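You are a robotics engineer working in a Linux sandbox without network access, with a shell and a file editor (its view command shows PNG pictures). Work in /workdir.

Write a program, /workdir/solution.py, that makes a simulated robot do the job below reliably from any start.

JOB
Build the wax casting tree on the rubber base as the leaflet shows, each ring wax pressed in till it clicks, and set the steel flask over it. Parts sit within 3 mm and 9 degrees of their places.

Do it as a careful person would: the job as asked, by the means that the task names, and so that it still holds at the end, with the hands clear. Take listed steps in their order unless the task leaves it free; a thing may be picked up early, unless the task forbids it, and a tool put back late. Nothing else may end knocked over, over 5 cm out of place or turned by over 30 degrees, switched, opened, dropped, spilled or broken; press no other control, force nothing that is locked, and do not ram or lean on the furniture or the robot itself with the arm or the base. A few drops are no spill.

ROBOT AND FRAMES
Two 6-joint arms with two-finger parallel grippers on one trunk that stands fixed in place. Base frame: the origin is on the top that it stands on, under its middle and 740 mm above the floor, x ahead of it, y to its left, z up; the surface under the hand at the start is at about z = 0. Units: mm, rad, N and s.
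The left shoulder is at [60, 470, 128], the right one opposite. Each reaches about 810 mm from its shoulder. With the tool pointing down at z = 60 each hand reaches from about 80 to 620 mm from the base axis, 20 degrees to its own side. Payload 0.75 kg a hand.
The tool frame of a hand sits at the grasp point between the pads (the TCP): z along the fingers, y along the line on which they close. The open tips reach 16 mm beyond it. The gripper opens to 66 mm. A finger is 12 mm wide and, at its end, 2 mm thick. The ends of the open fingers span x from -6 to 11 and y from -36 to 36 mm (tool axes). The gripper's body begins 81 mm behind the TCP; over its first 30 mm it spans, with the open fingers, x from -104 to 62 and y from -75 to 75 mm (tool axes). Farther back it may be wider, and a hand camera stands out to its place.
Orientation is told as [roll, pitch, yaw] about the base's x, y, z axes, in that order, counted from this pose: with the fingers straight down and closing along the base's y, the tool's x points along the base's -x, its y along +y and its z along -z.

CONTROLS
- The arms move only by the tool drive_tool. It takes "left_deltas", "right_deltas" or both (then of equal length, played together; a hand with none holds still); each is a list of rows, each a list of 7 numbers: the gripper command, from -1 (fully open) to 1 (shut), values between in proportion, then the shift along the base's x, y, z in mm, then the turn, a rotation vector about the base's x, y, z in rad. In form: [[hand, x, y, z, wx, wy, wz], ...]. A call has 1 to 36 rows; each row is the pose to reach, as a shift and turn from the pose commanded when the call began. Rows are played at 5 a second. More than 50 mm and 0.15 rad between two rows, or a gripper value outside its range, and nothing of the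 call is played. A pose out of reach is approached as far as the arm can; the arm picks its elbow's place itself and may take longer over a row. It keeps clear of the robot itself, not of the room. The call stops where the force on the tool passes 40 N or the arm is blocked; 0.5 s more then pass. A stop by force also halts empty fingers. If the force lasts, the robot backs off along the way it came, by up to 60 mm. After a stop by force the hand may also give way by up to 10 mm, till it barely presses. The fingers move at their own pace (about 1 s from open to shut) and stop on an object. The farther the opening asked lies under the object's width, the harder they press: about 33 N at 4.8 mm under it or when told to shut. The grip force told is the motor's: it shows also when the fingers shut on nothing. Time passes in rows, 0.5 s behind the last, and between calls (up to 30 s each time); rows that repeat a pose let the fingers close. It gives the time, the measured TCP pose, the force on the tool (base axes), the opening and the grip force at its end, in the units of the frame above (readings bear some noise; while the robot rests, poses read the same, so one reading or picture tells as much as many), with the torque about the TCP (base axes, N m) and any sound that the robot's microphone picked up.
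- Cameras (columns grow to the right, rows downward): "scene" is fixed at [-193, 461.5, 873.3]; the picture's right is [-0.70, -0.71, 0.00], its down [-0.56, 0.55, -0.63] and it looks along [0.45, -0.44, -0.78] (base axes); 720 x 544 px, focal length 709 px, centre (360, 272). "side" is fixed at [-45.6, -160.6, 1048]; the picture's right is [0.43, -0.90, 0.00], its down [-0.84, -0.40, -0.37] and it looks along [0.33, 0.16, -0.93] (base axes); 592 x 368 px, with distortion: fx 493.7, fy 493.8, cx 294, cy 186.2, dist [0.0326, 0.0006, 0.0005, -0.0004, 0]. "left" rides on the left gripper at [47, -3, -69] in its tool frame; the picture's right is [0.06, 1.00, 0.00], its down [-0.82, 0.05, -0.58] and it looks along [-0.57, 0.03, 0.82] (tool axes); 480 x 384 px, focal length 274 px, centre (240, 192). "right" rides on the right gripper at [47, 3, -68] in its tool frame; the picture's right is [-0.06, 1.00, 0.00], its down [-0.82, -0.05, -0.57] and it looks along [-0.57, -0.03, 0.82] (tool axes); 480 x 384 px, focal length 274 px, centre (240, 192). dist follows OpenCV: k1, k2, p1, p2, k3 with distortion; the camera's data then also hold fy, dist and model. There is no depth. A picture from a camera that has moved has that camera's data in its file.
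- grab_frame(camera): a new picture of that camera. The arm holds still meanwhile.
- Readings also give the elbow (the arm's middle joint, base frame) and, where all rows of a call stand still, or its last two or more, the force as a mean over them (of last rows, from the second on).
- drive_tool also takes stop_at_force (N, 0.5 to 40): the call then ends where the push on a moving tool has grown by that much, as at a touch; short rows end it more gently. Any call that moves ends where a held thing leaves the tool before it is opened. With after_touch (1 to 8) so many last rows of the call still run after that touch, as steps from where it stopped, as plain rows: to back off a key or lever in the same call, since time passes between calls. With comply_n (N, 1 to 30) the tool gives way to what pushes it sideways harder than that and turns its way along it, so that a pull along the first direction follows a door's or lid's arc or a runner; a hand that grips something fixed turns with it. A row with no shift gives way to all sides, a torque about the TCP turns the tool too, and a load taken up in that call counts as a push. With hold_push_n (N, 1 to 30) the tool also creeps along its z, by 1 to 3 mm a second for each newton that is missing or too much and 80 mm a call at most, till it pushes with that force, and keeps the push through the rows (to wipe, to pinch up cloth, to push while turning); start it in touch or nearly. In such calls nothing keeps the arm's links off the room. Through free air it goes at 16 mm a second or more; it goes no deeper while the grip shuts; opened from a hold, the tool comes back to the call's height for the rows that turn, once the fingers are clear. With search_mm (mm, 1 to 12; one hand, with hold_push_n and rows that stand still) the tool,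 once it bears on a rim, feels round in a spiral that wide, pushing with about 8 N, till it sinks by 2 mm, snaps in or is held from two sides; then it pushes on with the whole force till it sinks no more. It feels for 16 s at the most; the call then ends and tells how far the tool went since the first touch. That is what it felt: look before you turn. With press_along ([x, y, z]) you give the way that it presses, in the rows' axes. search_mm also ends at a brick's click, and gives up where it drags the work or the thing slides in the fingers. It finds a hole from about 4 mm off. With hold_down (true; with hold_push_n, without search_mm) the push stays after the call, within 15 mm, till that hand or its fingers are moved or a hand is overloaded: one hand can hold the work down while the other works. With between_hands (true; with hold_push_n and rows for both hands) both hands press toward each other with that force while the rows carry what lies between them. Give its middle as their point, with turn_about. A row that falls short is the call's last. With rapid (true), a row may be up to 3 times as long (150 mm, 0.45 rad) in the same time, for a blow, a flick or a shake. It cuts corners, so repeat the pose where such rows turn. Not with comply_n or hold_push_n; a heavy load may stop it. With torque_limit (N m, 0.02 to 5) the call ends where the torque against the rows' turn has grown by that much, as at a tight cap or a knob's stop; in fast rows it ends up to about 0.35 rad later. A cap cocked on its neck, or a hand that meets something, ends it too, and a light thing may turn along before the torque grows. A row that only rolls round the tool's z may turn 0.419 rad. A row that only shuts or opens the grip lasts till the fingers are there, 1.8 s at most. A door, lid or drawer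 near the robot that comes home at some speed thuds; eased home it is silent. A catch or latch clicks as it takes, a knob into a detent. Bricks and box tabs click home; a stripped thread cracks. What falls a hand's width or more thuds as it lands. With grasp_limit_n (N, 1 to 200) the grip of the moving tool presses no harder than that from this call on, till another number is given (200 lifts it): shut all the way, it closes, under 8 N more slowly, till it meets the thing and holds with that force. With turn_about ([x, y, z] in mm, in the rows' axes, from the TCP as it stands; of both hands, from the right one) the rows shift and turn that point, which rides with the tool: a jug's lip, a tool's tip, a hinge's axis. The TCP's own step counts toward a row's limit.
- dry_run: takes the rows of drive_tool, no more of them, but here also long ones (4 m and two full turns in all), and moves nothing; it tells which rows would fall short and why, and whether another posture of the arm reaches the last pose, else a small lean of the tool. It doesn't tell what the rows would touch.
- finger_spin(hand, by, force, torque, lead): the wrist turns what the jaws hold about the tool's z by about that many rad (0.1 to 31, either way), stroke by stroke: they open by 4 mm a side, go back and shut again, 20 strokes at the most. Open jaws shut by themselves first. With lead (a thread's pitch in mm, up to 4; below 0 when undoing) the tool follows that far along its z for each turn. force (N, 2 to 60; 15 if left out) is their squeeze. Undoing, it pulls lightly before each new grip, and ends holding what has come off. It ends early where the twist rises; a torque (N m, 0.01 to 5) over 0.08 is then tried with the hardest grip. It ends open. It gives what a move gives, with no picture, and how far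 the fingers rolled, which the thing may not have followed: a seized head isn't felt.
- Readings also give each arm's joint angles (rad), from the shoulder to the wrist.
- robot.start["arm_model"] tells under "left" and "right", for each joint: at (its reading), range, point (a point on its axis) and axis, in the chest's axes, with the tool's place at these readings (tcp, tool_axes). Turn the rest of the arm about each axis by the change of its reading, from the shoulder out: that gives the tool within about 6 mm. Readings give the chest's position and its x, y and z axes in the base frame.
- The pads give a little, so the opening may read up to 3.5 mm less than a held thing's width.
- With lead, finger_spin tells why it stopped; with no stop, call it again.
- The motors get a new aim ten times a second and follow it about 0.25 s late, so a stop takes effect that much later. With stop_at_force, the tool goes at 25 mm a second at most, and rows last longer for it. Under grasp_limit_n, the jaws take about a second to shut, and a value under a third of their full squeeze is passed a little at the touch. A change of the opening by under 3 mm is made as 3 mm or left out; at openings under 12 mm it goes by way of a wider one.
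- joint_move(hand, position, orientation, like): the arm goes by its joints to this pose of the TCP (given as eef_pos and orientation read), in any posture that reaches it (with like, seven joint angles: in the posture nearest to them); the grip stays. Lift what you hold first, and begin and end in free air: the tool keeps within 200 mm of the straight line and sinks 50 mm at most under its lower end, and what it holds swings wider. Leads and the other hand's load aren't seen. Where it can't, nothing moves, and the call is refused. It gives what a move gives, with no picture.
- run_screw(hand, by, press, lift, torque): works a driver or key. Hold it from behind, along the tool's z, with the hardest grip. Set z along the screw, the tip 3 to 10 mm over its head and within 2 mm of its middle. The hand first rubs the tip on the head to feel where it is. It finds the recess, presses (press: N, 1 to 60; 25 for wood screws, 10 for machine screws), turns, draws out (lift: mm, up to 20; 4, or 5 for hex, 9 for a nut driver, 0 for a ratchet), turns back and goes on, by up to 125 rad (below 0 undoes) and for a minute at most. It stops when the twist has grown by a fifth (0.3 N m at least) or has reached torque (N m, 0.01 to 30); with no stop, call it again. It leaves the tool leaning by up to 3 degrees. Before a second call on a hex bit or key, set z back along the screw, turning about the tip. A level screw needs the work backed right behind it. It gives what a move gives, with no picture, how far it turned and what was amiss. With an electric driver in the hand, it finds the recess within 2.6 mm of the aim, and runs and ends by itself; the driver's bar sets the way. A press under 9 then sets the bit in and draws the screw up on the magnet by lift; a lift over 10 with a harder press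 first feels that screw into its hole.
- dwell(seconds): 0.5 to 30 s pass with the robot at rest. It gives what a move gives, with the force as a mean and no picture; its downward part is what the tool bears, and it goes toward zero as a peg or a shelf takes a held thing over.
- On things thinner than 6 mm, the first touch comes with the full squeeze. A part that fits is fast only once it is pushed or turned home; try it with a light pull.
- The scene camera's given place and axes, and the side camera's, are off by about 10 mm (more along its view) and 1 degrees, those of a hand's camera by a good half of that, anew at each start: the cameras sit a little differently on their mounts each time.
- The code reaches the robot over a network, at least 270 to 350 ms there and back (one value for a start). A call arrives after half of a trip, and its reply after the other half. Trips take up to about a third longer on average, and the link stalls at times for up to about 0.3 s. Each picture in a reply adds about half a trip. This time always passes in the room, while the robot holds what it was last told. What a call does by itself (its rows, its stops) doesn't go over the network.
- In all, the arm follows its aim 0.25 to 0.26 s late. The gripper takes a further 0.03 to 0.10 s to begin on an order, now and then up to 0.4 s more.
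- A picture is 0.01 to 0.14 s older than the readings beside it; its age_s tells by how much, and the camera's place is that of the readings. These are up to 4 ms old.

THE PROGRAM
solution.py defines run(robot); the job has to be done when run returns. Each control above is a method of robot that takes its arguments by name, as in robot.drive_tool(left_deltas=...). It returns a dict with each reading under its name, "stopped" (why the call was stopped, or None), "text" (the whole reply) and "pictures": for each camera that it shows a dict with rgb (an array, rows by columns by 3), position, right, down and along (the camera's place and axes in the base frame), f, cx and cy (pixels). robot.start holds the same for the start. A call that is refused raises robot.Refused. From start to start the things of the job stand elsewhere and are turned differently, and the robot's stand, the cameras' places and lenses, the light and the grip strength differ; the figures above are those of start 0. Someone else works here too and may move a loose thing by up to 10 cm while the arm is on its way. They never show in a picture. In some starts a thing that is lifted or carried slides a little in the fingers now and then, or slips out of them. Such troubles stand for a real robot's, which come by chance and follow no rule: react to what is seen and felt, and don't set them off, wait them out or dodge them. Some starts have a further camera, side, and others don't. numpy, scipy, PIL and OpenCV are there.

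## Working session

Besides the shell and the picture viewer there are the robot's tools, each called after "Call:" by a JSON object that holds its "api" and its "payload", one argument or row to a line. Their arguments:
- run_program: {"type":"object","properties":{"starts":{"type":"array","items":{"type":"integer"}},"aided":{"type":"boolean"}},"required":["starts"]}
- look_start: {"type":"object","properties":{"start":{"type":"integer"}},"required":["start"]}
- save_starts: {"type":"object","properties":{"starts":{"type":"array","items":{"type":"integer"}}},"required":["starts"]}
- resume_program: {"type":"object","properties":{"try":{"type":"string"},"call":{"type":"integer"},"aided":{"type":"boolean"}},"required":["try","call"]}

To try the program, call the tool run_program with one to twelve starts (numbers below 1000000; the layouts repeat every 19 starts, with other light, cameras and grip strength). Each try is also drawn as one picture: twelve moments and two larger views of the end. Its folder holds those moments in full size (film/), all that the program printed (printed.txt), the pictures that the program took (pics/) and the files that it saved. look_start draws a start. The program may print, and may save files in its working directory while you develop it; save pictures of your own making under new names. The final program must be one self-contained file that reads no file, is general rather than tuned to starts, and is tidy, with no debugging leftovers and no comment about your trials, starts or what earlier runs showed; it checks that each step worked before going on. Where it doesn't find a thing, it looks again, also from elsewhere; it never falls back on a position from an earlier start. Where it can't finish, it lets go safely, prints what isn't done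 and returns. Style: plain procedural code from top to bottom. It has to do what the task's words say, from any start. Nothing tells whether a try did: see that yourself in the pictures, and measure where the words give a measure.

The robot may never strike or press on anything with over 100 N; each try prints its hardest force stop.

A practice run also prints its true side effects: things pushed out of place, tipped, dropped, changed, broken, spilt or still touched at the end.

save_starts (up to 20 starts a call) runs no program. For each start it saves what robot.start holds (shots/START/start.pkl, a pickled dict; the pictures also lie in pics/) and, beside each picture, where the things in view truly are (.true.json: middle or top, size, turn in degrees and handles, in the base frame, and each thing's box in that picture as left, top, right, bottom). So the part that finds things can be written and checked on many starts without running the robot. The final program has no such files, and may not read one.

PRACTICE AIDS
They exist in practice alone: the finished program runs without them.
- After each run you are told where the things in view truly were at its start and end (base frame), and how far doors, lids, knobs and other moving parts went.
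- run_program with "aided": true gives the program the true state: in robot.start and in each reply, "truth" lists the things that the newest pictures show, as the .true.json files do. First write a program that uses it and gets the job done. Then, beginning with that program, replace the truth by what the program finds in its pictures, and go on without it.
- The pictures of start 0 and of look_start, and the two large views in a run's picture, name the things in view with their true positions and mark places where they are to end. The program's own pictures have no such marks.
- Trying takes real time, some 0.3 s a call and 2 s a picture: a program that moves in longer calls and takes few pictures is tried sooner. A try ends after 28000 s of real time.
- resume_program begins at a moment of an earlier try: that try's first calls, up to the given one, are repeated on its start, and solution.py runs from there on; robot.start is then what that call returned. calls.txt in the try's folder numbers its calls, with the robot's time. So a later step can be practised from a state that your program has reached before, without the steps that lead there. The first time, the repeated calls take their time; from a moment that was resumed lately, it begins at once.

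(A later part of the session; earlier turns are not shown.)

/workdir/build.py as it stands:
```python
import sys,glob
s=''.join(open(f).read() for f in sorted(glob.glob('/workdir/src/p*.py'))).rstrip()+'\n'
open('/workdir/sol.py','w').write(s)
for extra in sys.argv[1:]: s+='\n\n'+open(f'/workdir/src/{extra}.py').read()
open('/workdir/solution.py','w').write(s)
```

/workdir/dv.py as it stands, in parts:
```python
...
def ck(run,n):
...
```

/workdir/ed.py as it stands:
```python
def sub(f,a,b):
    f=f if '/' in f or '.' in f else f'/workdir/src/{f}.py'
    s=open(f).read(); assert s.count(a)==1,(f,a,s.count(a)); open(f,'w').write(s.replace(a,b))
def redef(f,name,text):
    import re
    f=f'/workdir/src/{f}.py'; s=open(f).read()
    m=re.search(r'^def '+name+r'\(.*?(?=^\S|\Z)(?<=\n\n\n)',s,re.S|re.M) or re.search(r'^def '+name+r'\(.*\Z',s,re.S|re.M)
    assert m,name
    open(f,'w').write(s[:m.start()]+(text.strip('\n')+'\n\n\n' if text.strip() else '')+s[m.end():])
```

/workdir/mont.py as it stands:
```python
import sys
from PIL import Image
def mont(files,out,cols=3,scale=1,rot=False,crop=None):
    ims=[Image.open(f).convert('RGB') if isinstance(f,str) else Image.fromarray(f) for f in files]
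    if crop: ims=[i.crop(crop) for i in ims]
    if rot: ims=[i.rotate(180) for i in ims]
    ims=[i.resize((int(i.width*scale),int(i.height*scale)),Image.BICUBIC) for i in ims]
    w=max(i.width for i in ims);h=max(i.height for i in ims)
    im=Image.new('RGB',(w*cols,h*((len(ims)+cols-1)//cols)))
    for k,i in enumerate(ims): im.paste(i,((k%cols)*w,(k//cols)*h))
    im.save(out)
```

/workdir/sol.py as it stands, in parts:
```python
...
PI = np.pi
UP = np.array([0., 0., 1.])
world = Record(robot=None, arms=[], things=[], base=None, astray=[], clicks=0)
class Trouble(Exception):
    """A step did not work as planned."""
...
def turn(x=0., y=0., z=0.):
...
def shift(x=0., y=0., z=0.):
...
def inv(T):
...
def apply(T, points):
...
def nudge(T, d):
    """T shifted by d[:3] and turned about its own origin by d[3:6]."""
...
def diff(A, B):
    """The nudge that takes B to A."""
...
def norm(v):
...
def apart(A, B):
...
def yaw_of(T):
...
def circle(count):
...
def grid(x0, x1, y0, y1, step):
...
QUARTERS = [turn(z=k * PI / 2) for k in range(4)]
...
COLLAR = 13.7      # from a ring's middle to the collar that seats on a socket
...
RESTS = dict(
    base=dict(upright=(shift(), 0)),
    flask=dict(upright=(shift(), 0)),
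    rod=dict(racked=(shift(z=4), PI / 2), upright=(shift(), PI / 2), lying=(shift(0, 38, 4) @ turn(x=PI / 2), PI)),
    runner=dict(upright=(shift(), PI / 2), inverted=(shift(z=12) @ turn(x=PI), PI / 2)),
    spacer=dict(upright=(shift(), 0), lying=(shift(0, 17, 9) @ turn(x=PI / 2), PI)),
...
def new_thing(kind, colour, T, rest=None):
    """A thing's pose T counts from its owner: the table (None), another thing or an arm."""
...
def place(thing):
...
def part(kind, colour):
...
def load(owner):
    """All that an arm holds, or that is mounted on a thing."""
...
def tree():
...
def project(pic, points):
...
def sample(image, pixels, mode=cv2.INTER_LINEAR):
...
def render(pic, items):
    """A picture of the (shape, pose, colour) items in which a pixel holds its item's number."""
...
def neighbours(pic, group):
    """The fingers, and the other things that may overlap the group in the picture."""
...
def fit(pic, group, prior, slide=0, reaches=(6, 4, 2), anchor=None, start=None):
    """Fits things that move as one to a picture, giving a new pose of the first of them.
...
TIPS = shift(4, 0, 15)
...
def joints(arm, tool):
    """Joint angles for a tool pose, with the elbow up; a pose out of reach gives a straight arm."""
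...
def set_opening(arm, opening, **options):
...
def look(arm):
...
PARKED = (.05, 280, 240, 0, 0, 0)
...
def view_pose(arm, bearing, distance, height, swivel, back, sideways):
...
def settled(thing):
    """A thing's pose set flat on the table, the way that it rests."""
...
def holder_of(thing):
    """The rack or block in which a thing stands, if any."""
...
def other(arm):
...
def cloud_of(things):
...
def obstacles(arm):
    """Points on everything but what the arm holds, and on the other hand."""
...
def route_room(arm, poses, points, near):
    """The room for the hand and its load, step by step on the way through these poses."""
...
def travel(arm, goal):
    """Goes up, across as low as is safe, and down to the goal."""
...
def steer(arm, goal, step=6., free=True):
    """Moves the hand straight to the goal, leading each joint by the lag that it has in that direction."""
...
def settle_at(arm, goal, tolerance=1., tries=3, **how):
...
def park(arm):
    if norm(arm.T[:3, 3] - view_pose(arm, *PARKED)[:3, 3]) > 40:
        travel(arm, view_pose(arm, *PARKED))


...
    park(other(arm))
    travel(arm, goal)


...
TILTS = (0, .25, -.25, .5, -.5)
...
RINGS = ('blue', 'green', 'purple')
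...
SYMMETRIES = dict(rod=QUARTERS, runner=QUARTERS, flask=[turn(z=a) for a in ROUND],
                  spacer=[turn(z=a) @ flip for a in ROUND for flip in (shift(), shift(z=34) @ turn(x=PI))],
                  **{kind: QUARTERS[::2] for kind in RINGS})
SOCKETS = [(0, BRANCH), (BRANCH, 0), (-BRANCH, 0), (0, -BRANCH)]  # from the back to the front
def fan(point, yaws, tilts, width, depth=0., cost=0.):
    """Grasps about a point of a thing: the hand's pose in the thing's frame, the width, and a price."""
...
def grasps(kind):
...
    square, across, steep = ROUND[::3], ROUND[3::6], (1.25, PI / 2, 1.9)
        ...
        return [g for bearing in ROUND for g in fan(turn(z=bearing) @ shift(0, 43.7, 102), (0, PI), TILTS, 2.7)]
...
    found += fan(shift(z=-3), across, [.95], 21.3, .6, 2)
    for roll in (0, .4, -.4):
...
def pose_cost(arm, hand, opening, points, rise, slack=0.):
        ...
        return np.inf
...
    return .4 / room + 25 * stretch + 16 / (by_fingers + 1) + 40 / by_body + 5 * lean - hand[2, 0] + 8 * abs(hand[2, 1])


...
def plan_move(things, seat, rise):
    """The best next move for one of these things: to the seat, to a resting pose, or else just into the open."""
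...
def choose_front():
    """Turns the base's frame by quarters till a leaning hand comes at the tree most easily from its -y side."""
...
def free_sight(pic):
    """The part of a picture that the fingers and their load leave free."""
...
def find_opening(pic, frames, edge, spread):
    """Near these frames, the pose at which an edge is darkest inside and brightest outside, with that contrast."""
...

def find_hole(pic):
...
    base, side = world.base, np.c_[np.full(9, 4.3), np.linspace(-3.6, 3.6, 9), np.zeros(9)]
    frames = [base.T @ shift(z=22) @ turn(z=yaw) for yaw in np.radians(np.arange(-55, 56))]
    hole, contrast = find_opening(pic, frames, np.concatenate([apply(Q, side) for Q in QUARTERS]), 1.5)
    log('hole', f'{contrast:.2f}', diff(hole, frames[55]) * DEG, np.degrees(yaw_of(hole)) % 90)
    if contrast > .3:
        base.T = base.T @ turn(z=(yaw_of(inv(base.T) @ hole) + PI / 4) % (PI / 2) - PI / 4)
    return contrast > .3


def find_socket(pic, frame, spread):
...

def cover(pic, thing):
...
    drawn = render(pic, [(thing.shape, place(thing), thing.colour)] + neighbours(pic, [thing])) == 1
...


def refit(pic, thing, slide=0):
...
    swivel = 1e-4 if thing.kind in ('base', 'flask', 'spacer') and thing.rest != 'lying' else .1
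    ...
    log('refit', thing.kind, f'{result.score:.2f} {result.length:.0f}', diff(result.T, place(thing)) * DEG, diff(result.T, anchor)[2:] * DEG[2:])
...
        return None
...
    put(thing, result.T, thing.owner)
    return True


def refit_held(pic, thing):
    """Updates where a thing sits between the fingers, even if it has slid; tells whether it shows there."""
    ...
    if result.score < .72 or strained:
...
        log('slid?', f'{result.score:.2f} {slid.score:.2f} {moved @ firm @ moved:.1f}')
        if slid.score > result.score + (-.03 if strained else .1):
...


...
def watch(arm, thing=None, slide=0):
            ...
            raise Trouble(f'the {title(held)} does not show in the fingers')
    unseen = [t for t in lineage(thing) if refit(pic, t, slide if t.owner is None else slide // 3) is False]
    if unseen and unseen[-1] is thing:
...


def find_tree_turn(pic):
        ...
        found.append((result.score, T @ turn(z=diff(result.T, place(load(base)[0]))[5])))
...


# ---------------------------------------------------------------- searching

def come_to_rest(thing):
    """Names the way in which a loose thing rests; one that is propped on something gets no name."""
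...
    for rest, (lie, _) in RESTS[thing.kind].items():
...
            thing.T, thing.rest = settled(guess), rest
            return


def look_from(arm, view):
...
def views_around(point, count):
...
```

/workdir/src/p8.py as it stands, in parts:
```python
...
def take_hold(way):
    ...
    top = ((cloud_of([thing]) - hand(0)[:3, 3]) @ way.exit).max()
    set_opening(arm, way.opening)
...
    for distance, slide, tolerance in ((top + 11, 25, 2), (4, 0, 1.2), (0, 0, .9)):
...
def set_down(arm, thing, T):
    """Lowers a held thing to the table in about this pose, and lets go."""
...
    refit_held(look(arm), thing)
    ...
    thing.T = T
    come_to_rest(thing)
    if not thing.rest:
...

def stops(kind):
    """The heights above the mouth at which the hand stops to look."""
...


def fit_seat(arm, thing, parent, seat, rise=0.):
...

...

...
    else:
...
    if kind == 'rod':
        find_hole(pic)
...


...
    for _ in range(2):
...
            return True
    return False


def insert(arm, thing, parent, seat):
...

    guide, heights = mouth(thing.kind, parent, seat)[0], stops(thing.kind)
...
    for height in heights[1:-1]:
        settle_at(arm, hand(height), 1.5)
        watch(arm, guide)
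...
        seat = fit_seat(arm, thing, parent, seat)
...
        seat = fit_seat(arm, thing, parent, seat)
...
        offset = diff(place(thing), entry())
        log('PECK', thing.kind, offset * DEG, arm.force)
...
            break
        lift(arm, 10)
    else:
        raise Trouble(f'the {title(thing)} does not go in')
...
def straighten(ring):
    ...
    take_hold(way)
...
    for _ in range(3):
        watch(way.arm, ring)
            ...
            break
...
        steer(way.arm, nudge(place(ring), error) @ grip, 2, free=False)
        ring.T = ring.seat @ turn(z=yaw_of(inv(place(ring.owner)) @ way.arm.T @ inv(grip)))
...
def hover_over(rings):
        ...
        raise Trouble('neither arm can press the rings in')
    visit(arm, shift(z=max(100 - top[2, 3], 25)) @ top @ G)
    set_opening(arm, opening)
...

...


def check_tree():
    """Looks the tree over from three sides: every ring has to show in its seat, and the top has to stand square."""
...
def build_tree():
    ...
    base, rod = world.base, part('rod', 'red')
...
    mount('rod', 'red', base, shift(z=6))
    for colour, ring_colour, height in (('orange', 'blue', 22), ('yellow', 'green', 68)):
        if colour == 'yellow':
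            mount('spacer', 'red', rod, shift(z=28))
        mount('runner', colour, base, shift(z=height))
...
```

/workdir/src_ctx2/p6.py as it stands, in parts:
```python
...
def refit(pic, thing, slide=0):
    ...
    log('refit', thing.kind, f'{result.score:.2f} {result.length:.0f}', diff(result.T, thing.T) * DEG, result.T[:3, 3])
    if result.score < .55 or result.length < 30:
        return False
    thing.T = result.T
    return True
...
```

```bash
cd /workdir && cat > e.py <<'E'
from ed import *
sub('p6',"""    found = fan(shift(z=-3.7), across, TILTS, 21.3, 4.5) + fan(shift(z=-3.7), across, TILTS + (.65, .785), 21.3, 0, 2)
""","""    found = fan(shift(z=-3.7), across, TILTS, 21.3, 1) + fan(shift(z=-3.7), across, (.65, .785), 21.3, 0, 2)
""")
sub('p6','"""Deep grasps come cheaper. What lies flat is taken at half a right angle, so that the opposite lean stands it up."""','"""What lies flat is taken at half a right angle, so that the opposite lean stands it up."""')
sub('p6',"""    return .4 / room + 16 /""","""    stretch = max(0, .85 - joints(arm, hand @ inv(TIPS))[2])
    return .4 / room + 25 * stretch + 16 /""")
sub('p7','"""Updates a resting or mounted thing from a picture; tells whether it shows there."""','"""Updates a resting or mounted thing from a picture; tells whether it shows there, or None if it is hidden."""')
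sub('p7',"""    if result.score < .55 or result.length < 30:
        return bool(thing.owner) and (cover(pic, thing) or 0) > .8
""","""    if result.length * norm(result.T[:3, 3] - pic.T[:3, 3]) / pic.f < min(1.6 * thing.shape.radius, 55):
        return None
    if result.score < .55:
        return bool(thing.owner and cover(pic, thing) > .8)
""")
redef('p7','cover','''
def cover(pic, thing):
    """The share of a thing's visible pixels that have its colour."""
    drawn = render(pic, [(thing.shape, place(thing), thing.colour)] + neighbours(pic, [thing])) == 1
    return (pic.masks[thing.colour][drawn] > .3).sum() / max(drawn.sum(), 100) if thing.colour in pic.masks else 0
''')
sub('p7',"if not refit(pic, t, slide if t.owner is None else slide // 3)]","if refit(pic, t, slide if t.owner is None else slide // 3) is False]")
sub('p7',"""        slid = max((fit(pic, [thing], slack, slide, (18, 14, 10, 8, 5, 3, 2)) for slide in (0, 40)),
                   key=lambda r: r.score * (r.length > 30))
""","""        starts = [nudge(place(thing), roll * k) for k in ((0, 3, -3, 6, -6) if roll.any() else [0])]
        slid = max((fit(pic, [thing], slack, slide, (18, 14, 10, 8, 5, 3, 2), start=T)
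                    for slide in (0, 40) for T in starts),
                   key=lambda r: r.score * (r.length > 30) - .15 * norm(diff(r.T, starts[0])[3:]))
""")
redef('p7','find_hole','''
def find_hole(pic):
    """Turns the base's frame till its square hole lies on the dark square in the picture; tells whether that shows."""
    base, side = world.base, np.c_[np.full(9, 4.3), np.linspace(-3.6, 3.6, 9), np.zeros(9)]
    frames = [base.T @ shift(z=22) @ turn(z=yaw) for yaw in np.radians(np.arange(-55, 56))]
    hole, contrast = find_opening(pic, frames, np.concatenate([apply(Q, side) for Q in QUARTERS]), 1.5)
    log('hole', f'{contrast:.2f}', diff(hole, frames[55]) * DEG, np.degrees(yaw_of(hole)) % 90)
    if contrast > .3:
        base.T = base.T @ turn(z=(yaw_of(inv(base.T) @ hole) + PI / 4) % (PI / 2) - PI / 4)
    return contrast > .3
''')
redef('p7','come_to_rest','''
def come_to_rest(thing):
    """Names the way in which a loose thing rests; one that is propped on something gets no name."""
    heights, thing.rest = cloud_of([thing])[:, 2], None
    for rest, (lie, _) in RESTS[thing.kind].items():
        T = min((thing.T @ S for S in SYMMETRIES[thing.kind]), key=lambda T: norm(T[2, :3] - lie[2, :3]).round(3))
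        guess, resting = new_thing(thing.kind, thing.colour, T, rest), apply(lie, thing.shape.cloud)[:, 2]
        if (norm(T[2, :3] - lie[2, :3]) < .8 and abs(np.ptp(heights) - np.ptp(resting)) < 3.4
                and abs(heights.mean() - resting.mean()) < 3.5
                and (rest != 'racked' or holder_of(guess)) and apart(T, world.base.T) > 52):
            thing.T, thing.rest = settled(guess), rest
            return
''')
sub('p7','''    base.T = max(found, key=lambda f: f[0])[1]




''','''    base.T = max(found, key=first)[1]


''')
sub('p7','''    park(other(arm))
    travel(arm, view)
''','''    visit(arm, view)
''')
sub('p5','''        travel(arm, view_pose(arm, *PARKED))
''','''        travel(arm, view_pose(arm, *PARKED))


def visit(arm, goal):
    park(other(arm))
    travel(arm, goal)
''')
sub('p8','''    park(other(arm))
    set_opening(arm, way.opening)
    travel(arm, hand(top + 32))''','''    set_opening(arm, way.opening)
    visit(arm, hand(top + 32))''')
sub('p8','''    travel(arm, shift(z=30) @ T @ inv(thing.T))''','''    visit(arm, shift(z=30) @ T @ inv(thing.T))''')
sub('p8','''    park(other(arm))
    travel(arm, shift(z=max(100''','''    visit(arm, shift(z=max(100''')
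redef('p8','stops','''
def stops(kind):
    """The heights above the mouth at which the hand stops to look."""
    return (118, 102, 80, 40, 12) if kind == 'flask' else (26, 12)
''')
redef('p8','peek_at_rod','''
def peek(pic, guide, over):
    """Looks at what a part goes into, from the nearest pose at which the fingers and their load leave it in sight."""
    def merit(hand):
        eye = Record(**{**vars(pic), 'T': hand @ arm.camera})
        shown = sample(clear, project(eye, marks)[None], cv2.INTER_NEAREST).mean()
        return min(shown, enough) - .002 * norm(hand[:3, 3] - over[:3, 3])

    arm, clear, points = pic.arm, free_sight(pic), obstacles(pic.arm)
    kind, near = load(arm)[0].kind, cKDTree(points)
    if guide.kind == 'rod':
        marks, enough = apply(place(guide), (5.5 if kind in RINGS else 7) * circle(12) + 76 * UP), 1
    elif kind == 'rod':
        marks, enough = apply(guide.T, 8 * circle(12) + 22 * UP), 1
    else:
        marks, enough = cloud_of([guide]), .35 * (kind in RINGS)
    views = [shift(x, y, z) @ over for x, y in grid(-27, 27, -27, 27, 1.5) for z in (0, 18)]
    views = [T for T in sorted(views, key=merit, reverse=True)]
    view = next((T for T in views if T is over or route_room(arm, [T], points, near)[0] > min(apart(T, over), 3)), over)
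    settle_at(arm, view, 2.5)
    pic = watch(arm, guide, 12)
    if kind == 'rod':
        find_hole(pic)
    log('PEEK', diff(view, over)[:3])
    if apart(view, over) > 3:
        steer(arm, shift(z=-4) @ over)


def sink(arm, goal):
    """Lowers the hand gently; tells whether it got as deep as the goal."""
    for _ in range(2):
        steer(arm, goal, 2.2, free=False)
        if arm.T[2, 3] < goal[2, 3] + 1.3:
            return True
    return False
''')
sub('p8','''    views = [T for T in sorted(views, key=merit, reverse=True)]
    view = next((T for T in views if T is over or route_room(arm, [T], points, near)[0] > min(apart(T, over), 3)), over)
''','''    view = next(T for T in sorted(views, key=merit, reverse=True)
                if apart(T, over) < 1 or route_room(arm, [T], points, near)[0] > 3)
''')
s=open('src/p8.py').read()
a=s.index("    guide, heights = mouth(");b=s.index("        lift(arm, 10)\n")
s=s[:a]+'''    guide, heights = mouth(thing.kind, parent, seat)[0], stops(thing.kind)
    seat = fit_seat(arm, thing, parent, seat, entry()[2, 3] + heights[0] - home(parent, seat)[2, 3])
    visit(arm, hand(heights[0] + 4))
    pic = watch(arm, world.base if guide.kind == 'rod' else guide, 25)
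    for height in heights[1:-1]:
        settle_at(arm, hand(height), 1.5)
        watch(arm, guide)
    for probe in PROBES * (1.4 if thing.kind in RINGS else 1):
        seat = fit_seat(arm, thing, parent, seat)
        peek(pic, guide, hand(heights[-1]))
        seat = fit_seat(arm, thing, parent, seat)
        settle_at(arm, hand(3.5, probe), .7, 4)
        if sink(arm, hand(-3.5, probe)):
            sink(arm, hand(-6.3, probe))
        pic = watch(arm, None if guide.kind == 'rod' else guide)
        offset = diff(place(thing), entry())
        log('PECK', thing.kind, offset * DEG, arm.force)
        if offset[2] < -4.7 and norm(offset[:2]) < 2.7 and norm(offset[3:5]) < .12:
            break
'''+s[b:]
open('src/p8.py','w').write(s)
sub('p8','''    ring.T = ring.T @ S
    for _ in range(3):''','''    ring.T, height = ring.T @ S, way.arm.T[2, 3] - .5
    for _ in range(3):''')
sub('p8','''        grip = inv(place(ring)) @ way.arm.T
''','''        grip, error[2] = inv(place(ring)) @ way.arm.T, height - way.arm.T[2, 3]
''')
sub('p8','''    mount('rod', 'red', base, shift(z=6))
    if len(tree()) < 3:
        choose_front()
''','''    if not load(base) and not rod.owner:
        study_base()
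    mount('rod', 'red', base, shift(z=6))
''')
sub('p8','''def check_tree():''','''def study_base():
    """Finds how the square hole in the base is turned, and from which side the tree is best built."""
    for arm, view in views_around(apply(world.base.T, 22 * UP), 3):
        visit(arm, view)
        if find_hole(watch(arm, world.base, 25)):
            return choose_front()
    raise Trouble('the hole in the base does not show')


def check_tree():''')
sub('p6','''    for thing in load(base):
        thing.T = thing.seat
''','')
E
python3 e.py && python3 build.py && cat > t20.py <<'E'
from dv import *
import dv
class Stop(Exception): pass
def fake(arm,view,*a): print(diff(view,over)[:3],time.time()-t0); raise Stop
dv.settle_at=fake
for f,n,k in (('039_start31',141,1),('039_start31',240,1),('039_start33',65,None),('039_start36',264,0),('039_start21',493,1)):
    pic=load_pic(f,n);t=load(pic.arm)[0]
    if k is None: g=world.base;seat=shift(z=6)
    else:
        g=part('runner','orange' if t.kind=='blue' else 'yellow');seat=min((shift(*s,12+COLLAR) for s in SOCKETS),key=lambda s:apart(place(g)@s,place(t)))
    over=shift(z=12)@mouth(t.kind,g,seat)[1]@inv(t.T);t0=time.time()
    try: peek(pic,g,over)
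    except Stop: pass
pic=load_pic('039_start21',503);t0=time.time();t=load(pic.arm)[0];G=t.T;refit_held(pic,t);print(diff(t.T,G)*DEG,time.time()-t0)
ck('039_start33',193);r=part('rod','red');come_to_rest(r);print(r.rest);p=plan_move([r],world.base.T@shift(z=6),42);print(p.cost,p.rest)
E
./py t20.py
```

```text
[-1.5 -7.5  0. ] 0.07882571220397949
[-1.5  1.5  0. ] 0.5734901428222656
[-15.    7.5   0. ] 0.06319928169250488
[0. 0. 0.] 0.07366323471069336
[6. 3. 0.] 0.07876276969909668
slid? 0.36 0.90 2.5
SLID
held green 0.90 272 [0. 0. 0. 0. 0. 0.]
[  4.16  -0.12  -2.33 -17.1   -1.42 -25.46] 0.43401002883911133
lying
16.518186910941157 None
```

```bash
cd /workdir && python3 build.py dev full && python3 -m pyflakes solution.py 2>&1 | head -5; cp -r src src_040
```

```text
python3.13: No module named pyflakes
```

Call:
{"api": "run_program", "payload": {
  "starts": [31,33,36,25,26,28,29,30,32,34]
}}

```text
start 31: the program ran to its end; ended at 765 s after 383 calls; force stops 0; side effects: none; picture: runs/040_start31/film.png
truly, at the start (base frame, mm): rubber sprue base middle [316.0, -34.0, 11.0], turned 159.0 degrees; red sprue rod middle [360.0, 120.0, 42.0], turned -90.0 degrees; orange wax runner middle [202.0, 185.0, 6.0], turned -84.0 degrees; red wax spacer middle [209.0, -114.0, 17.0], turned -157.0 degrees; yellow wax runner middle [444.0, 362.0, 6.0], turned 11.0 degrees; steel casting flask middle [382.0, -317.0, 60.0], turned -3.0 degrees; blue ring wax middle [270.0, 310.0, 25.0], turned 0.0 degrees; blue ring wax middle [270.0, 270.0, 25.0], turned 0.0 degrees; blue ring wax middle [270.0, 230.0, 25.0], turned 0.0 degrees; blue ring wax middle [270.0, 190.0, 25.0], turned 0.0 degrees; green ring wax middle [373.0, -140.0, 4.0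], turned -7.0 degrees; green ring wax middle [325.0, 70.0, 4.0], turned 57.0 degrees; green ring wax middle [308.0, -412.0, 4.0], turned -65.0 degrees; green ring wax middle [165.0, -238.0, 4.0], turned 99.0 degrees; purple ring wax middle [237.0, -419.0, 5.0], turned -44.0 degrees; casting leaflet middle [537.0, 38.0, 133.0], turned -89.0 degrees
truly, at the end (base frame, mm): rubber sprue base middle [315.0, -35.0, 11.0], turned 158.0 degrees; red sprue rod middle [314.0, -36.0, 44.0], turned 68.0 degrees; orange wax runner middle [314.0, -35.0, 28.0], turned 157.0 degrees; red wax spacer middle [209.0, -114.0, 17.0], turned -157.0 degrees; yellow wax runner middle [444.0, 362.0, 6.0], turned 11.0 degrees; steel casting flask middle [382.0, -317.0, 60.0], turned -3.0 degrees; blue ring wax middle [289.0, -25.0, 44.0], turned -113.0 degrees; blue ring wax middle [336.0, -65.0, 15.0], turned 56.0 degrees; blue ring wax middle [339.0, -46.0, 44.0], turned -68.0 degrees; blue ring wax middle [325.0, -10.0, 44.0], turned 63.0 degrees; green ring wax middle [373.0, -140.0, 4.0], turned -7.0 degrees; green ring wax middle [325.0, 70.0, 4.0], turned 57.0 degrees; green ring wax middle [308.0, -412.0, 4.0], turned -65.0 degrees; green ring wax middle [165.0, -238.0, 4.0], turned 99.0 degrees; purple ring wax middle [237.0, -419.0, 5.0], turned -44.0 degrees
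Setback: the blue ring does not show in the fingers.
Setback: the orange runner does not show where it was.
Setback: the orange runner does not show where it was.
Setback: the blue ring does not show where it was.
Setback: neither arm can bring the blue ring to its place.
Setback: neither arm can bring the blue ring to its place.
Setback: neither arm can bring the blue ring to its place.
Setback: neither arm can bring the blue ring to its place.
Setback: neither arm can bring the blue ring to its place.
Setback: neither arm can bring the blue ring to its place.
Setback: neither arm can bring the blue ring to its place.
Not done; still to be seated: 1 steel flask, 1 red spacer, 1 yellow runner, 4 blue ring, 4 green ring, 1 purple ring.

start 33: the program ran to its end; ended at 1094 s after 475 calls; force stops 0; side effects: none; picture: runs/040_start33/film.png
truly, at the start (base frame, mm): rubber sprue base middle [339.0, -172.0, 11.0], turned -32.0 degrees; red sprue rod middle [360.0, 120.0, 42.0], turned -90.0 degrees; orange wax runner middle [416.0, 253.0, 6.0], turned 62.0 degrees; red wax spacer middle [199.0, -89.0, 17.0], turned -25.0 degrees; yellow wax runner middle [305.0, 451.0, 6.0], turned 140.0 degrees; steel casting flask middle [408.0, -383.0, 60.0], turned -165.0 degrees; blue ring wax middle [270.0, 310.0, 25.0], turned 0.0 degrees; blue ring wax middle [270.0, 270.0, 25.0], turned 0.0 degrees; blue ring wax middle [270.0, 230.0, 25.0], turned 0.0 degrees; blue ring wax middle [270.0, 190.0, 25.0], turned 0.0 degrees; green ring wax middle [183.0, -367.0, 4.0], turned -101.0 degrees; green ring wax middle [91.0, -21.0, 4.0], turned -172.0 degrees; green ring wax middle [274.0, -27.0, 4.0], turned 114.0 degrees; green ring wax middle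 [168.0, -261.0, 4.0], turned 111.0 degrees; purple ring wax middle [438.0, 70.0, 5.0], turned 133.0 degrees; casting leaflet middle [601.0, 22.0, 133.0], turned -94.0 degrees
truly, at the end (base frame, mm): rubber sprue base middle [340.0, -172.0, 11.0], turned -32.0 degrees; red sprue rod middle [339.0, -173.0, 44.0], turned -33.0 degrees; orange wax runner middle [339.0, -172.0, 28.0], turned 55.0 degrees; red wax spacer middle [199.0, -89.0, 17.0], turned -25.0 degrees; yellow wax runner middle [305.0, 451.0, 6.0], turned 140.0 degrees; steel casting flask middle [408.0, -383.0, 60.0], turned -165.0 degrees; blue ring wax middle [324.0, -195.0, 44.0], turned 60.0 degrees; blue ring wax middle [355.0, -150.0, 44.0], turned 48.0 degrees; blue ring wax middle [362.0, -188.0, 44.0], turned -129.0 degrees; blue ring wax middle [377.0, -182.0, 21.0], turned 134.0 degrees; green ring wax middle [183.0, -367.0, 4.0], turned -101.0 degrees; green ring wax middle [91.0, -21.0, 4.0], turned -172.0 degrees; green ring wax middle [274.0, -27.0, 4.0], turned 114.0 degrees; green ring wax middle [168.0, -261.0, 4.0], turned 111.0 degrees; purple ring wax middle [438.0, 70.0, 5.0], turned 133.0 degrees
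Setback: the red rod does not show where it was.
Setback: the red rod does not show where it was.
Setback: the right arm did not get there: stopped in row 4 (right hand): the held thing left the tool; the commanded pose is now the measured one.
Setback: the red rod does not show where it was.
Setback: the red rod does not show where it was.
Setback: the red rod does not show where it was.
Setback: the red rod does not show where it was.
Setback: the blue ring does not show where it was.
Setback: neither arm can bring the blue ring to its place.
Setback: neither arm can bring the blue ring to its place.
Setback: neither arm can bring the blue ring to its place.
Setback: neither arm can bring the blue ring to its place.
Setback: neither arm can bring the blue ring to its place.
Setback: neither arm can bring the blue ring to its place.
Setback: neither arm can bring the blue ring to its place.
Setback: neither arm can bring the blue ring to its place.
Not done; still to be seated: 1 steel flask, 1 red spacer, 1 yellow runner, 4 blue ring, 4 green ring, 1 purple ring.

start 36: the program ran to its end; ended at 586 s after 275 calls; force stops 0; side effects: none; picture: runs/040_start36/film.png
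truly, at the start (base frame, mm): rubber sprue base middle [66.0, -143.0, 11.0], turned -153.0 degrees; red sprue rod middle [360.0, 120.0, 42.0], turned -90.0 degrees; orange wax runner middle [156.0, 329.0, 6.0], turned -10.0 degrees; red wax spacer middle [363.0, 19.0, 17.0], turned 176.0 degrees; yellow wax runner middle [300.0, 426.0, 6.0], turned 112.0 degrees; steel casting flask middle [389.0, -256.0, 60.0], turned 39.0 degrees; blue ring wax middle [270.0, 310.0, 25.0], turned 0.0 degrees; blue ring wax middle [270.0, 270.0, 25.0], turned 0.0 degrees; blue ring wax middle [270.0, 230.0, 25.0], turned 0.0 degrees; blue ring wax middle [270.0, 190.0, 25.0], turned 0.0 degrees; green ring wax middle [300.0, 7.0, 4.0], turned 155.0 degrees; green ring wax middle [300.0, 91.0, 4.0], turned 134.0 degrees; green ring wax middle [208.0, -242.0, 4.0], turned -90.0 degrees; green ring wax middle [431.0, -104.0, 4.0], turned 148.0 degrees; purple ring wax middle [341.0, -358.0, 5.0], turned -89.0 degrees; casting leaflet middle [614.0, -46.0, 133.0], turned -90.0 degrees
truly, at the end (base frame, mm): rubber sprue base middle [66.0, -144.0, 11.0], turned -153.0 degrees; red sprue rod middle [66.0, -143.0, 44.0], turned 29.0 degrees; orange wax runner middle [66.0, -143.0, 28.0], turned 122.0 degrees; red wax spacer middle [363.0, 19.0, 17.0], turned 176.0 degrees; yellow wax runner middle [300.0, 426.0, 6.0], turned 112.0 degrees; steel casting flask middle [389.0, -256.0, 60.0], turned 39.0 degrees; blue ring wax middle [39.0, -135.0, 10.0], turned -167.0 degrees; blue ring wax middle [89.0, -129.0, 44.0], turned 127.0 degrees; blue ring wax middle [51.0, -120.0, 44.0], turned -64.0 degrees; blue ring wax middle [81.0, -167.0, 44.0], turned -59.0 degrees; green ring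 wax middle [300.0, 7.0, 4.0], turned 155.0 degrees; green ring wax middle [300.0, 91.0, 4.0], turned 134.0 degrees; green ring wax middle [208.0, -242.0, 4.0], turned -90.0 degrees; green ring wax middle [431.0, -104.0, 4.0], turned 148.0 degrees; purple ring wax middle [341.0, -358.0, 5.0], turned -89.0 degrees
Setback: the blue ring does not show where it was.
Setback: neither arm can bring the blue ring to its place.
Setback: neither arm can bring the blue ring to its place.
Setback: neither arm can bring the blue ring to its place.
Setback: neither arm can bring the blue ring to its place.
Setback: neither arm can bring the blue ring to its place.
Setback: neither arm can bring the blue ring to its place.
Setback: neither arm can bring the blue ring to its place.
Not done; still to be seated: 1 steel flask, 1 red spacer, 1 yellow runner, 4 blue ring, 4 green ring, 1 purple ring.

start 25: the program ran to its end; ended at 577 s after 300 calls; force stops 0; side effects: none; picture: runs/040_start25/film.png
truly, at the start (base frame, mm): rubber sprue base middle [291.0, -3.0, 11.0], turned 3.0 degrees; red sprue rod middle [360.0, 120.0, 42.0], turned -90.0 degrees; orange wax runner middle [440.0, 200.0, 6.0], turned 83.0 degrees; red wax spacer middle [484.0, 13.0, 17.0], turned 120.0 degrees; yellow wax runner middle [361.0, 377.0, 6.0], turned 97.0 degrees; steel casting flask middle [382.0, -181.0, 60.0], turned 16.0 degrees; blue ring wax middle [270.0, 310.0, 25.0], turned 0.0 degrees; blue ring wax middle [270.0, 270.0, 25.0], turned 0.0 degrees; blue ring wax middle [270.0, 230.0, 25.0], turned 0.0 degrees; blue ring wax middle [270.0, 190.0, 25.0], turned 0.0 degrees; green ring wax middle [344.0, -296.0, 4.0], turned -146.0 degrees; green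 ring wax middle [134.0, -140.0, 4.0], turned 102.0 degrees; green ring wax middle [239.0, -418.0, 4.0], turned -171.0 degrees; green ring wax middle [466.0, -250.0, 4.0], turned 11.0 degrees; purple ring wax middle [173.0, -282.0, 5.0], turned 33.0 degrees; casting leaflet middle [623.0, 72.0, 133.0], turned -89.0 degrees
truly, at the end (base frame, mm): rubber sprue base middle [292.0, -7.0, 11.0], turned 4.0 degrees; red sprue rod middle [293.0, -8.0, 44.0], turned 94.0 degrees; orange wax runner middle [293.0, -7.0, 28.0], turned -86.0 degrees; red wax spacer middle [484.0, 13.0, 17.0], turned 120.0 degrees; yellow wax runner middle [361.0, 377.0, 6.0], turned 97.0 degrees; steel casting flask middle [382.0, -181.0, 60.0], turned 16.0 degrees; blue ring wax middle [295.0, -34.0, 44.0], turned 92.0 degrees; blue ring wax middle [383.0, -68.0, 4.0], turned 77.0 degrees; blue ring wax middle [291.0, 20.0, 44.0], turned -94.0 degrees; blue ring wax middle [320.0, -5.0, 44.0], turned -110.0 degrees; green ring wax middle [344.0, -296.0, 4.0], turned -146.0 degrees; green ring wax middle [134.0, -140.0, 4.0], turned 102.0 degrees; green ring wax middle [239.0, -418.0, 4.0], turned -171.0 degrees; green ring wax middle [466.0, -250.0, 4.0], turned 11.0 degrees; purple ring wax middle [173.0, -282.0, 5.0], turned 33.0 degrees
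Setback: the blue ring does not show in the fingers.
Setback: the fingers did not close on the blue ring.
Setback: the fingers did not close on the blue ring.
Setback: neither arm can bring the blue ring to its place.
Setback: neither arm can bring the blue ring to its place.
Setback: neither arm can bring the blue ring to its place.
Setback: neither arm can bring the blue ring to its place.
Setback: neither arm can bring the blue ring to its place.
Setback: neither arm can bring the blue ring to its place.
Not done; still to be seated: 1 steel flask, 1 red spacer, 1 yellow runner, 4 blue ring, 4 green ring, 1 purple ring.

start 26: the program ran to its end; ended at 1282 s after 692 calls; force stops 0; side effects: none; picture: runs/040_start26/film.png
truly, at the start (base frame, mm): rubber sprue base middle [288.0, 36.0, 11.0], turned 93.0 degrees; red sprue rod middle [360.0, 120.0, 42.0], turned -90.0 degrees; orange wax runner middle [346.0, 263.0, 6.0], turned -83.0 degrees; red wax spacer middle [364.0, -229.0, 17.0], turned 88.0 degrees; yellow wax runner middle [344.0, 358.0, 6.0], turned 106.0 degrees; steel casting flask middle [417.0, -138.0, 60.0], turned -56.0 degrees; blue ring wax middle [270.0, 310.0, 25.0], turned 0.0 degrees; blue ring wax middle [270.0, 270.0, 25.0], turned 0.0 degrees; blue ring wax middle [270.0, 230.0, 25.0], turned 0.0 degrees; blue ring wax middle [270.0, 190.0, 25.0], turned 0.0 degrees; green ring wax middle [411.0, -358.0, 4.0], turned -42.0 degrees; green ring wax middle [188.0, -21.0, 4.0], turned -5.0 degrees; green ring wax middle [437.0, -290.0, 4.0], turned -4.0 degrees; green ring wax middle [243.0, -420.0, 4.0], turned 19.0 degrees; purple ring wax middle [309.0, -141.0, 5.0], turned -160.0 degrees; casting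 leaflet middle [601.0, -12.0, 133.0], turned -89.0 degrees
truly, at the end (base frame, mm): rubber sprue base middle [287.0, 36.0, 11.0], turned 93.0 degrees; red sprue rod middle [287.0, 36.0, 44.0], turned -85.0 degrees; orange wax runner middle [287.0, 36.0, 28.0], turned -85.0 degrees; red wax spacer middle [287.0, 36.0, 51.0], turned -142.0 degrees; yellow wax runner middle [286.0, 36.0, 74.0], turned 5.0 degrees; steel casting flask middle [286.0, 37.0, 66.0], turned 6.0 degrees; blue ring wax middle [259.0, 34.0, 43.0], turned 95.0 degrees; blue ring wax middle [289.0, 9.0, 43.0], turned -83.0 degrees; blue ring wax middle [284.0, 63.0, 43.0], turned -86.0 degrees; blue ring wax middle [314.0, 38.0, 43.0], turned -85.0 degrees; green ring wax middle [288.0, 9.0, 89.0], turned 96.0 degrees; green ring wax middle [259.0, 34.0, 89.0], turned 96.0 degrees; green ring wax middle [313.0, 38.0, 89.0], turned 94.0 degrees; green ring wax middle [284.0, 63.0, 89.0], turned 95.0 degrees; purple ring wax middle [286.0, 36.0, 93.0], turned 90.0 degrees
The tree stands in its flask.

start 28: the program ran to its end; ended at 528 s after 277 calls; force stops 0; side effects: none; picture: runs/040_start28/film.png
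truly, at the start (base frame, mm): rubber sprue base middle [213.0, 15.0, 11.0], turned -101.0 degrees; red sprue rod middle [360.0, 120.0, 42.0], turned -90.0 degrees; orange wax runner middle [429.0, 319.0, 6.0], turned -30.0 degrees; red wax spacer middle [371.0, -35.0, 17.0], turned 88.0 degrees; yellow wax runner middle [173.0, 368.0, 6.0], turned -79.0 degrees; steel casting flask middle [331.0, -206.0, 60.0], turned -77.0 degrees; blue ring wax middle [270.0, 310.0, 25.0], turned 0.0 degrees; blue ring wax middle [270.0, 270.0, 25.0], turned 0.0 degrees; blue ring wax middle [270.0, 230.0, 25.0], turned 0.0 degrees; blue ring wax middle [270.0, 190.0, 25.0], turned 0.0 degrees; green ring wax middle [265.0, -83.0, 4.0], turned -62.0 degrees; green ring wax middle [207.0, -271.0, 4.0], turned 158.0 degrees; green ring wax middle [311.0, -410.0, 4.0], turned -66.0 degrees; green ring wax middle [102.0, -323.0, 4.0], turned 106.0 degrees; purple ring wax middle [402.0, -309.0, 5.0], turned 169.0 degrees; casting leaflet middle [608.0, -51.0, 133.0], turned -95.0 degrees
truly, at the end (base frame, mm): rubber sprue base middle [212.0, 15.0, 11.0], turned -101.0 degrees; red sprue rod middle [212.0, 14.0, 44.0], turned 81.0 degrees; orange wax runner middle [212.0, 14.0, 28.0], turned 173.0 degrees; red wax spacer middle [371.0, -35.0, 17.0], turned 88.0 degrees; yellow wax runner middle [173.0, 368.0, 6.0], turned -79.0 degrees; steel casting flask middle [331.0, -206.0, 60.0], turned -77.0 degrees; blue ring wax middle [237.0, -7.0, 18.0], turned -161.0 degrees; blue ring wax middle [215.0, 41.0, 44.0], turned -98.0 degrees; blue ring wax middle [240.0, 11.0, 44.0], turned -62.0 degrees; blue ring wax middle [185.0, 17.0, 44.0], turned 61.0 degrees; green ring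 wax middle [265.0, -83.0, 4.0], turned -62.0 degrees; green ring wax middle [207.0, -271.0, 4.0], turned 158.0 degrees; green ring wax middle [311.0, -410.0, 4.0], turned -66.0 degrees; green ring wax middle [102.0, -323.0, 4.0], turned 106.0 degrees; purple ring wax middle [402.0, -309.0, 5.0], turned 169.0 degrees
Setback: the blue ring does not show where it was.
Setback: neither arm can bring the blue ring to its place.
Setback: neither arm can bring the blue ring to its place.
Setback: neither arm can bring the blue ring to its place.
Setback: neither arm can bring the blue ring to its place.
Setback: neither arm can bring the blue ring to its place.
Setback: neither arm can bring the blue ring to its place.
Setback: neither arm can bring the blue ring to its place.
Not done; still to be seated: 1 steel flask, 1 red spacer, 1 yellow runner, 4 blue ring, 4 green ring, 1 purple ring.

start 29: the program ran to its end; ended at 1369 s after 724 calls; force stops 0; side effects: none; picture: runs/040_start29/film.png
truly, at the start (base frame, mm): rubber sprue base middle [260.0, 67.0, 11.0], turned 78.0 degrees; red sprue rod middle [360.0, 120.0, 42.0], turned -90.0 degrees; orange wax runner middle [392.0, 13.0, 6.0], turned 100.0 degrees; red wax spacer middle [271.0, -460.0, 17.0], turned -15.0 degrees; yellow wax runner middle [405.0, 218.0, 6.0], turned 20.0 degrees; steel casting flask middle [377.0, -188.0, 60.0], turned -143.0 degrees; blue ring wax middle [270.0, 310.0, 25.0], turned 0.0 degrees; blue ring wax middle [270.0, 270.0, 25.0], turned 0.0 degrees; blue ring wax middle [270.0, 230.0, 25.0], turned 0.0 degrees; blue ring wax middle [270.0, 190.0, 25.0], turned 0.0 degrees; green ring wax middle [232.0, -75.0, 4.0], turned 132.0 degrees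; green ring wax middle [161.0, -271.0, 4.0], turned -105.0 degrees; green ring wax middle [171.0, -132.0, 4.0], turned 123.0 degrees; purple ring wax middle [393.0, -79.0, 5.0], turned 127.0 degrees; casting leaflet middle [576.0, 82.0, 133.0], turned -91.0 degrees
truly, at the end (base frame, mm): rubber sprue base middle [261.0, 65.0, 11.0], turned 78.0 degrees; red sprue rod middle [261.0, 65.0, 44.0], turned 167.0 degrees; orange wax runner middle [261.0, 65.0, 28.0], turned -13.0 degrees; red wax spacer middle [261.0, 64.0, 51.0], turned -77.0 degrees; yellow wax runner middle [261.0, 65.0, 74.0], turned -13.0 degrees; steel casting flask middle [261.0, 66.0, 66.0], turned -156.0 degrees; blue ring wax middle [234.0, 71.0, 43.0], turned 75.0 degrees; blue ring wax middle [255.0, 38.0, 43.0], turned -100.0 degrees; blue ring wax middle [267.0, 92.0, 43.0], turned -102.0 degrees; blue ring wax middle [288.0, 59.0, 43.0], turned -104.0 degrees; green ring wax middle [268.0, 91.0, 89.0], turned 80.0 degrees; green ring wax middle [288.0, 58.0, 89.0], turned 75.0 degrees; green ring wax middle [234.0, 71.0, 89.0], turned 78.0 degrees; green ring wax middle [255.0, 38.0, 89.0], turned 75.0 degrees; purple ring wax middle [261.0, 65.0, 93.0], turned -98.0 degrees
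The tree stands in its flask.

start 30: the program ran to its end; ended at 577 s after 307 calls; force stops 0; side effects: tree band3 on the floor; picture: runs/040_start30/film.png
truly, at the start (base frame, mm): rubber sprue base middle [307.0, 3.0, 11.0], turned -108.0 degrees; red sprue rod middle [260.0, 120.0, 42.0], turned -90.0 degrees; orange wax runner middle [350.0, 119.0, 6.0], turned 89.0 degrees; red wax spacer middle [314.0, -196.0, 17.0], turned 164.0 degrees; yellow wax runner middle [240.0, 248.0, 6.0], turned -25.0 degrees; steel casting flask middle [73.0, -257.0, 60.0], turned 34.0 degrees; blue ring wax middle [170.0, 310.0, 25.0], turned 0.0 degrees; blue ring wax middle [170.0, 270.0, 25.0], turned 0.0 degrees; blue ring wax middle [170.0, 230.0, 25.0], turned 0.0 degrees; blue ring wax middle [170.0, 190.0, 25.0], turned 0.0 degrees; green ring wax middle [260.0, -269.0, 4.0], turned -165.0 degrees; green ring wax middle [209.0, -261.0, 4.0], turned 151.0 degrees; green ring wax middle [122.0, 27.0, 4.0], turned 128.0 degrees; green ring wax middle [204.0, 7.0, 4.0], turned 64.0 degrees; purple ring wax middle [187.0, -391.0, 5.0], turned -63.0 degrees; casting leaflet middle [511.0, -56.0, 133.0], turned -87.0 degrees
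truly, at the end (base frame, mm): rubber sprue base middle [319.0, 5.0, 11.0], turned -122.0 degrees; red sprue rod middle [319.0, 5.0, 44.0], turned 60.0 degrees; orange wax runner middle [319.0, 5.0, 28.0], turned -120.0 degrees; red wax spacer middle [314.0, -196.0, 17.0], turned 164.0 degrees; yellow wax runner middle [240.0, 248.0, 6.0], turned -25.0 degrees; steel casting flask middle [73.0, -257.0, 60.0], turned 34.0 degrees; blue ring wax middle [333.0, 28.0, 44.0], turned 73.0 degrees; blue ring wax middle [305.0, -19.0, 44.0], turned 80.0 degrees; blue ring wax middle [492.0, -591.0, 3.0], turned 60.0 degrees; blue ring wax middle [503.0, 2536.0, -736.0], turned -155.0 degrees; green ring wax middle [260.0, -269.0, 4.0], turned -165.0 degrees; green ring wax middle [209.0, -261.0, 4.0], turned 151.0 degrees; green ring wax middle [122.0, 27.0, 4.0], turned 128.0 degrees; green ring wax middle [204.0, 7.0, 4.0], turned 64.0 degrees; purple ring wax middle [187.0, -391.0, 5.0], turned -63.0 degrees
Setback: the left arm did not get there: stopped in row 3 (left hand): the held thing left the tool; the commanded pose is now the measured one.
Setback: the orange runner does not show where it was.
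Setback: the fingers did not close on the blue ring.
Setback: neither arm can bring the blue ring to its place.
Setback: neither arm can bring the blue ring to its place.
Setback: neither arm can bring the blue ring to its place.
Setback: neither arm can bring the blue ring to its place.
Setback: neither arm can bring the blue ring to its place.
Setback: neither arm can bring the blue ring to its place.
Setback: neither arm can bring the blue ring to its place.
Not done; still to be seated: 1 steel flask, 1 red spacer, 1 yellow runner, 4 blue ring, 4 green ring, 1 purple ring.

start 32: the program ran to its end; ended at 1580 s after 827 calls; force stops 0; side effects: none; picture: runs/040_start32/film.png
truly, at the start (base frame, mm): rubber sprue base middle [242.0, 31.0, 11.0], turned -56.0 degrees; red sprue rod middle [360.0, 120.0, 42.0], turned -90.0 degrees; orange wax runner middle [384.0, -35.0, 6.0], turned -78.0 degrees; red wax spacer middle [300.0, -204.0, 17.0], turned -32.0 degrees; yellow wax runner middle [308.0, 419.0, 6.0], turned 75.0 degrees; steel casting flask middle [223.0, -437.0, 60.0], turned 34.0 degrees; blue ring wax middle [270.0, 310.0, 25.0], turned 0.0 degrees; blue ring wax middle [270.0, 270.0, 25.0], turned 0.0 degrees; blue ring wax middle [270.0, 230.0, 25.0], turned 0.0 degrees; blue ring wax middle [270.0, 190.0, 25.0], turned 0.0 degrees; green ring wax middle [354.0, -223.0, 4.0], turned -59.0 degrees; green ring wax middle [133.0, -82.0, 4.0], turned -122.0 degrees; green ring wax middle [460.0, -226.0, 4.0], turned 109.0 degrees; green ring wax middle [441.0, -141.0, 4.0], turned -21.0 degrees; purple ring wax middle [217.0, -228.0, 5.0], turned -28.0 degrees; casting leaflet middle [605.0, -30.0, 133.0], turned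 -89.0 degrees
truly, at the end (base frame, mm): rubber sprue base middle [243.0, 34.0, 11.0], turned -56.0 degrees; red sprue rod middle [243.0, 34.0, 44.0], turned -57.0 degrees; orange wax runner middle [243.0, 34.0, 28.0], turned -57.0 degrees; red wax spacer middle [244.0, 34.0, 51.0], turned -91.0 degrees; yellow wax runner middle [243.0, 33.0, 74.0], turned 123.0 degrees; steel casting flask middle [243.0, 33.0, 66.0], turned -85.0 degrees; blue ring wax middle [220.0, 19.0, 43.0], turned -150.0 degrees; blue ring wax middle [258.0, 10.0, 43.0], turned 34.0 degrees; blue ring wax middle [266.0, 48.0, 43.0], turned -149.0 degrees; blue ring wax middle [228.0, 57.0, 43.0], turned 31.0 degrees; green ring wax middle [258.0, 10.0, 89.0], turned -144.0 degrees; green ring wax middle [220.0, 18.0, 89.0], turned -148.0 degrees; green ring wax middle [266.0, 48.0, 89.0], turned -147.0 degrees; green ring wax middle [228.0, 57.0, 89.0], turned -145.0 degrees; purple ring wax middle [243.0, 34.0, 93.0], turned 34.0 degrees
The tree stands in its flask.

start 34: the program ran to its end; ended at 1374 s after 741 calls; force stops 0; side effects: none; picture: runs/040_start34/film.png
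truly, at the start (base frame, mm): rubber sprue base middle [322.0, -74.0, 11.0], turned 94.0 degrees; red sprue rod middle [360.0, 120.0, 42.0], turned -90.0 degrees; orange wax runner middle [113.0, 195.0, 6.0], turned 62.0 degrees; red wax spacer middle [221.0, -425.0, 17.0], turned -93.0 degrees; yellow wax runner middle [177.0, -13.0, 6.0], turned 32.0 degrees; steel casting flask middle [184.0, -309.0, 60.0], turned 106.0 degrees; blue ring wax middle [270.0, 310.0, 25.0], turned 0.0 degrees; blue ring wax middle [270.0, 270.0, 25.0], turned 0.0 degrees; blue ring wax middle [270.0, 230.0, 25.0], turned 0.0 degrees; blue ring wax middle [270.0, 190.0, 25.0], turned 0.0 degrees; green ring wax middle [327.0, -293.0, 4.0], turned 28.0 degrees; green ring wax middle [330.0, -191.0, 4.0], turned 120.0 degrees; green ring wax middle [135.0, -127.0, 4.0], turned -63.0 degrees; green ring wax middle [454.0, -274.0, 4.0], turned 129.0 degrees; purple ring wax middle [449.0, -21.0, 5.0], turned 123.0 degrees; casting leaflet middle [612.0, -2.0, 133.0], turned -94.0 degrees
truly, at the end (base frame, mm): rubber sprue base middle [322.0, -74.0, 11.0], turned 94.0 degrees; red sprue rod middle [322.0, -74.0, 44.0], turned -178.0 degrees; orange wax runner middle [322.0, -74.0, 28.0], turned -87.0 degrees; red wax spacer middle [322.0, -73.0, 51.0], turned -153.0 degrees; yellow wax runner middle [322.0, -74.0, 74.0], turned -178.0 degrees; steel casting flask middle [321.0, -73.0, 66.0], turned -70.0 degrees; blue ring wax middle [349.0, -72.0, 43.0], turned 93.0 degrees; blue ring wax middle [320.0, -46.0, 43.0], turned 90.0 degrees; blue ring wax middle [295.0, -75.0, 43.0], turned 94.0 degrees; blue ring wax middle [324.0, -101.0, 43.0], turned 94.0 degrees; green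 ring wax middle [323.0, -101.0, 89.0], turned 93.0 degrees; green ring wax middle [294.0, -74.0, 89.0], turned 91.0 degrees; green ring wax middle [349.0, -73.0, 89.0], turned 90.0 degrees; purple ring wax middle [322.0, -74.0, 93.0], turned 95.0 degrees
The tree stands in its flask.
```

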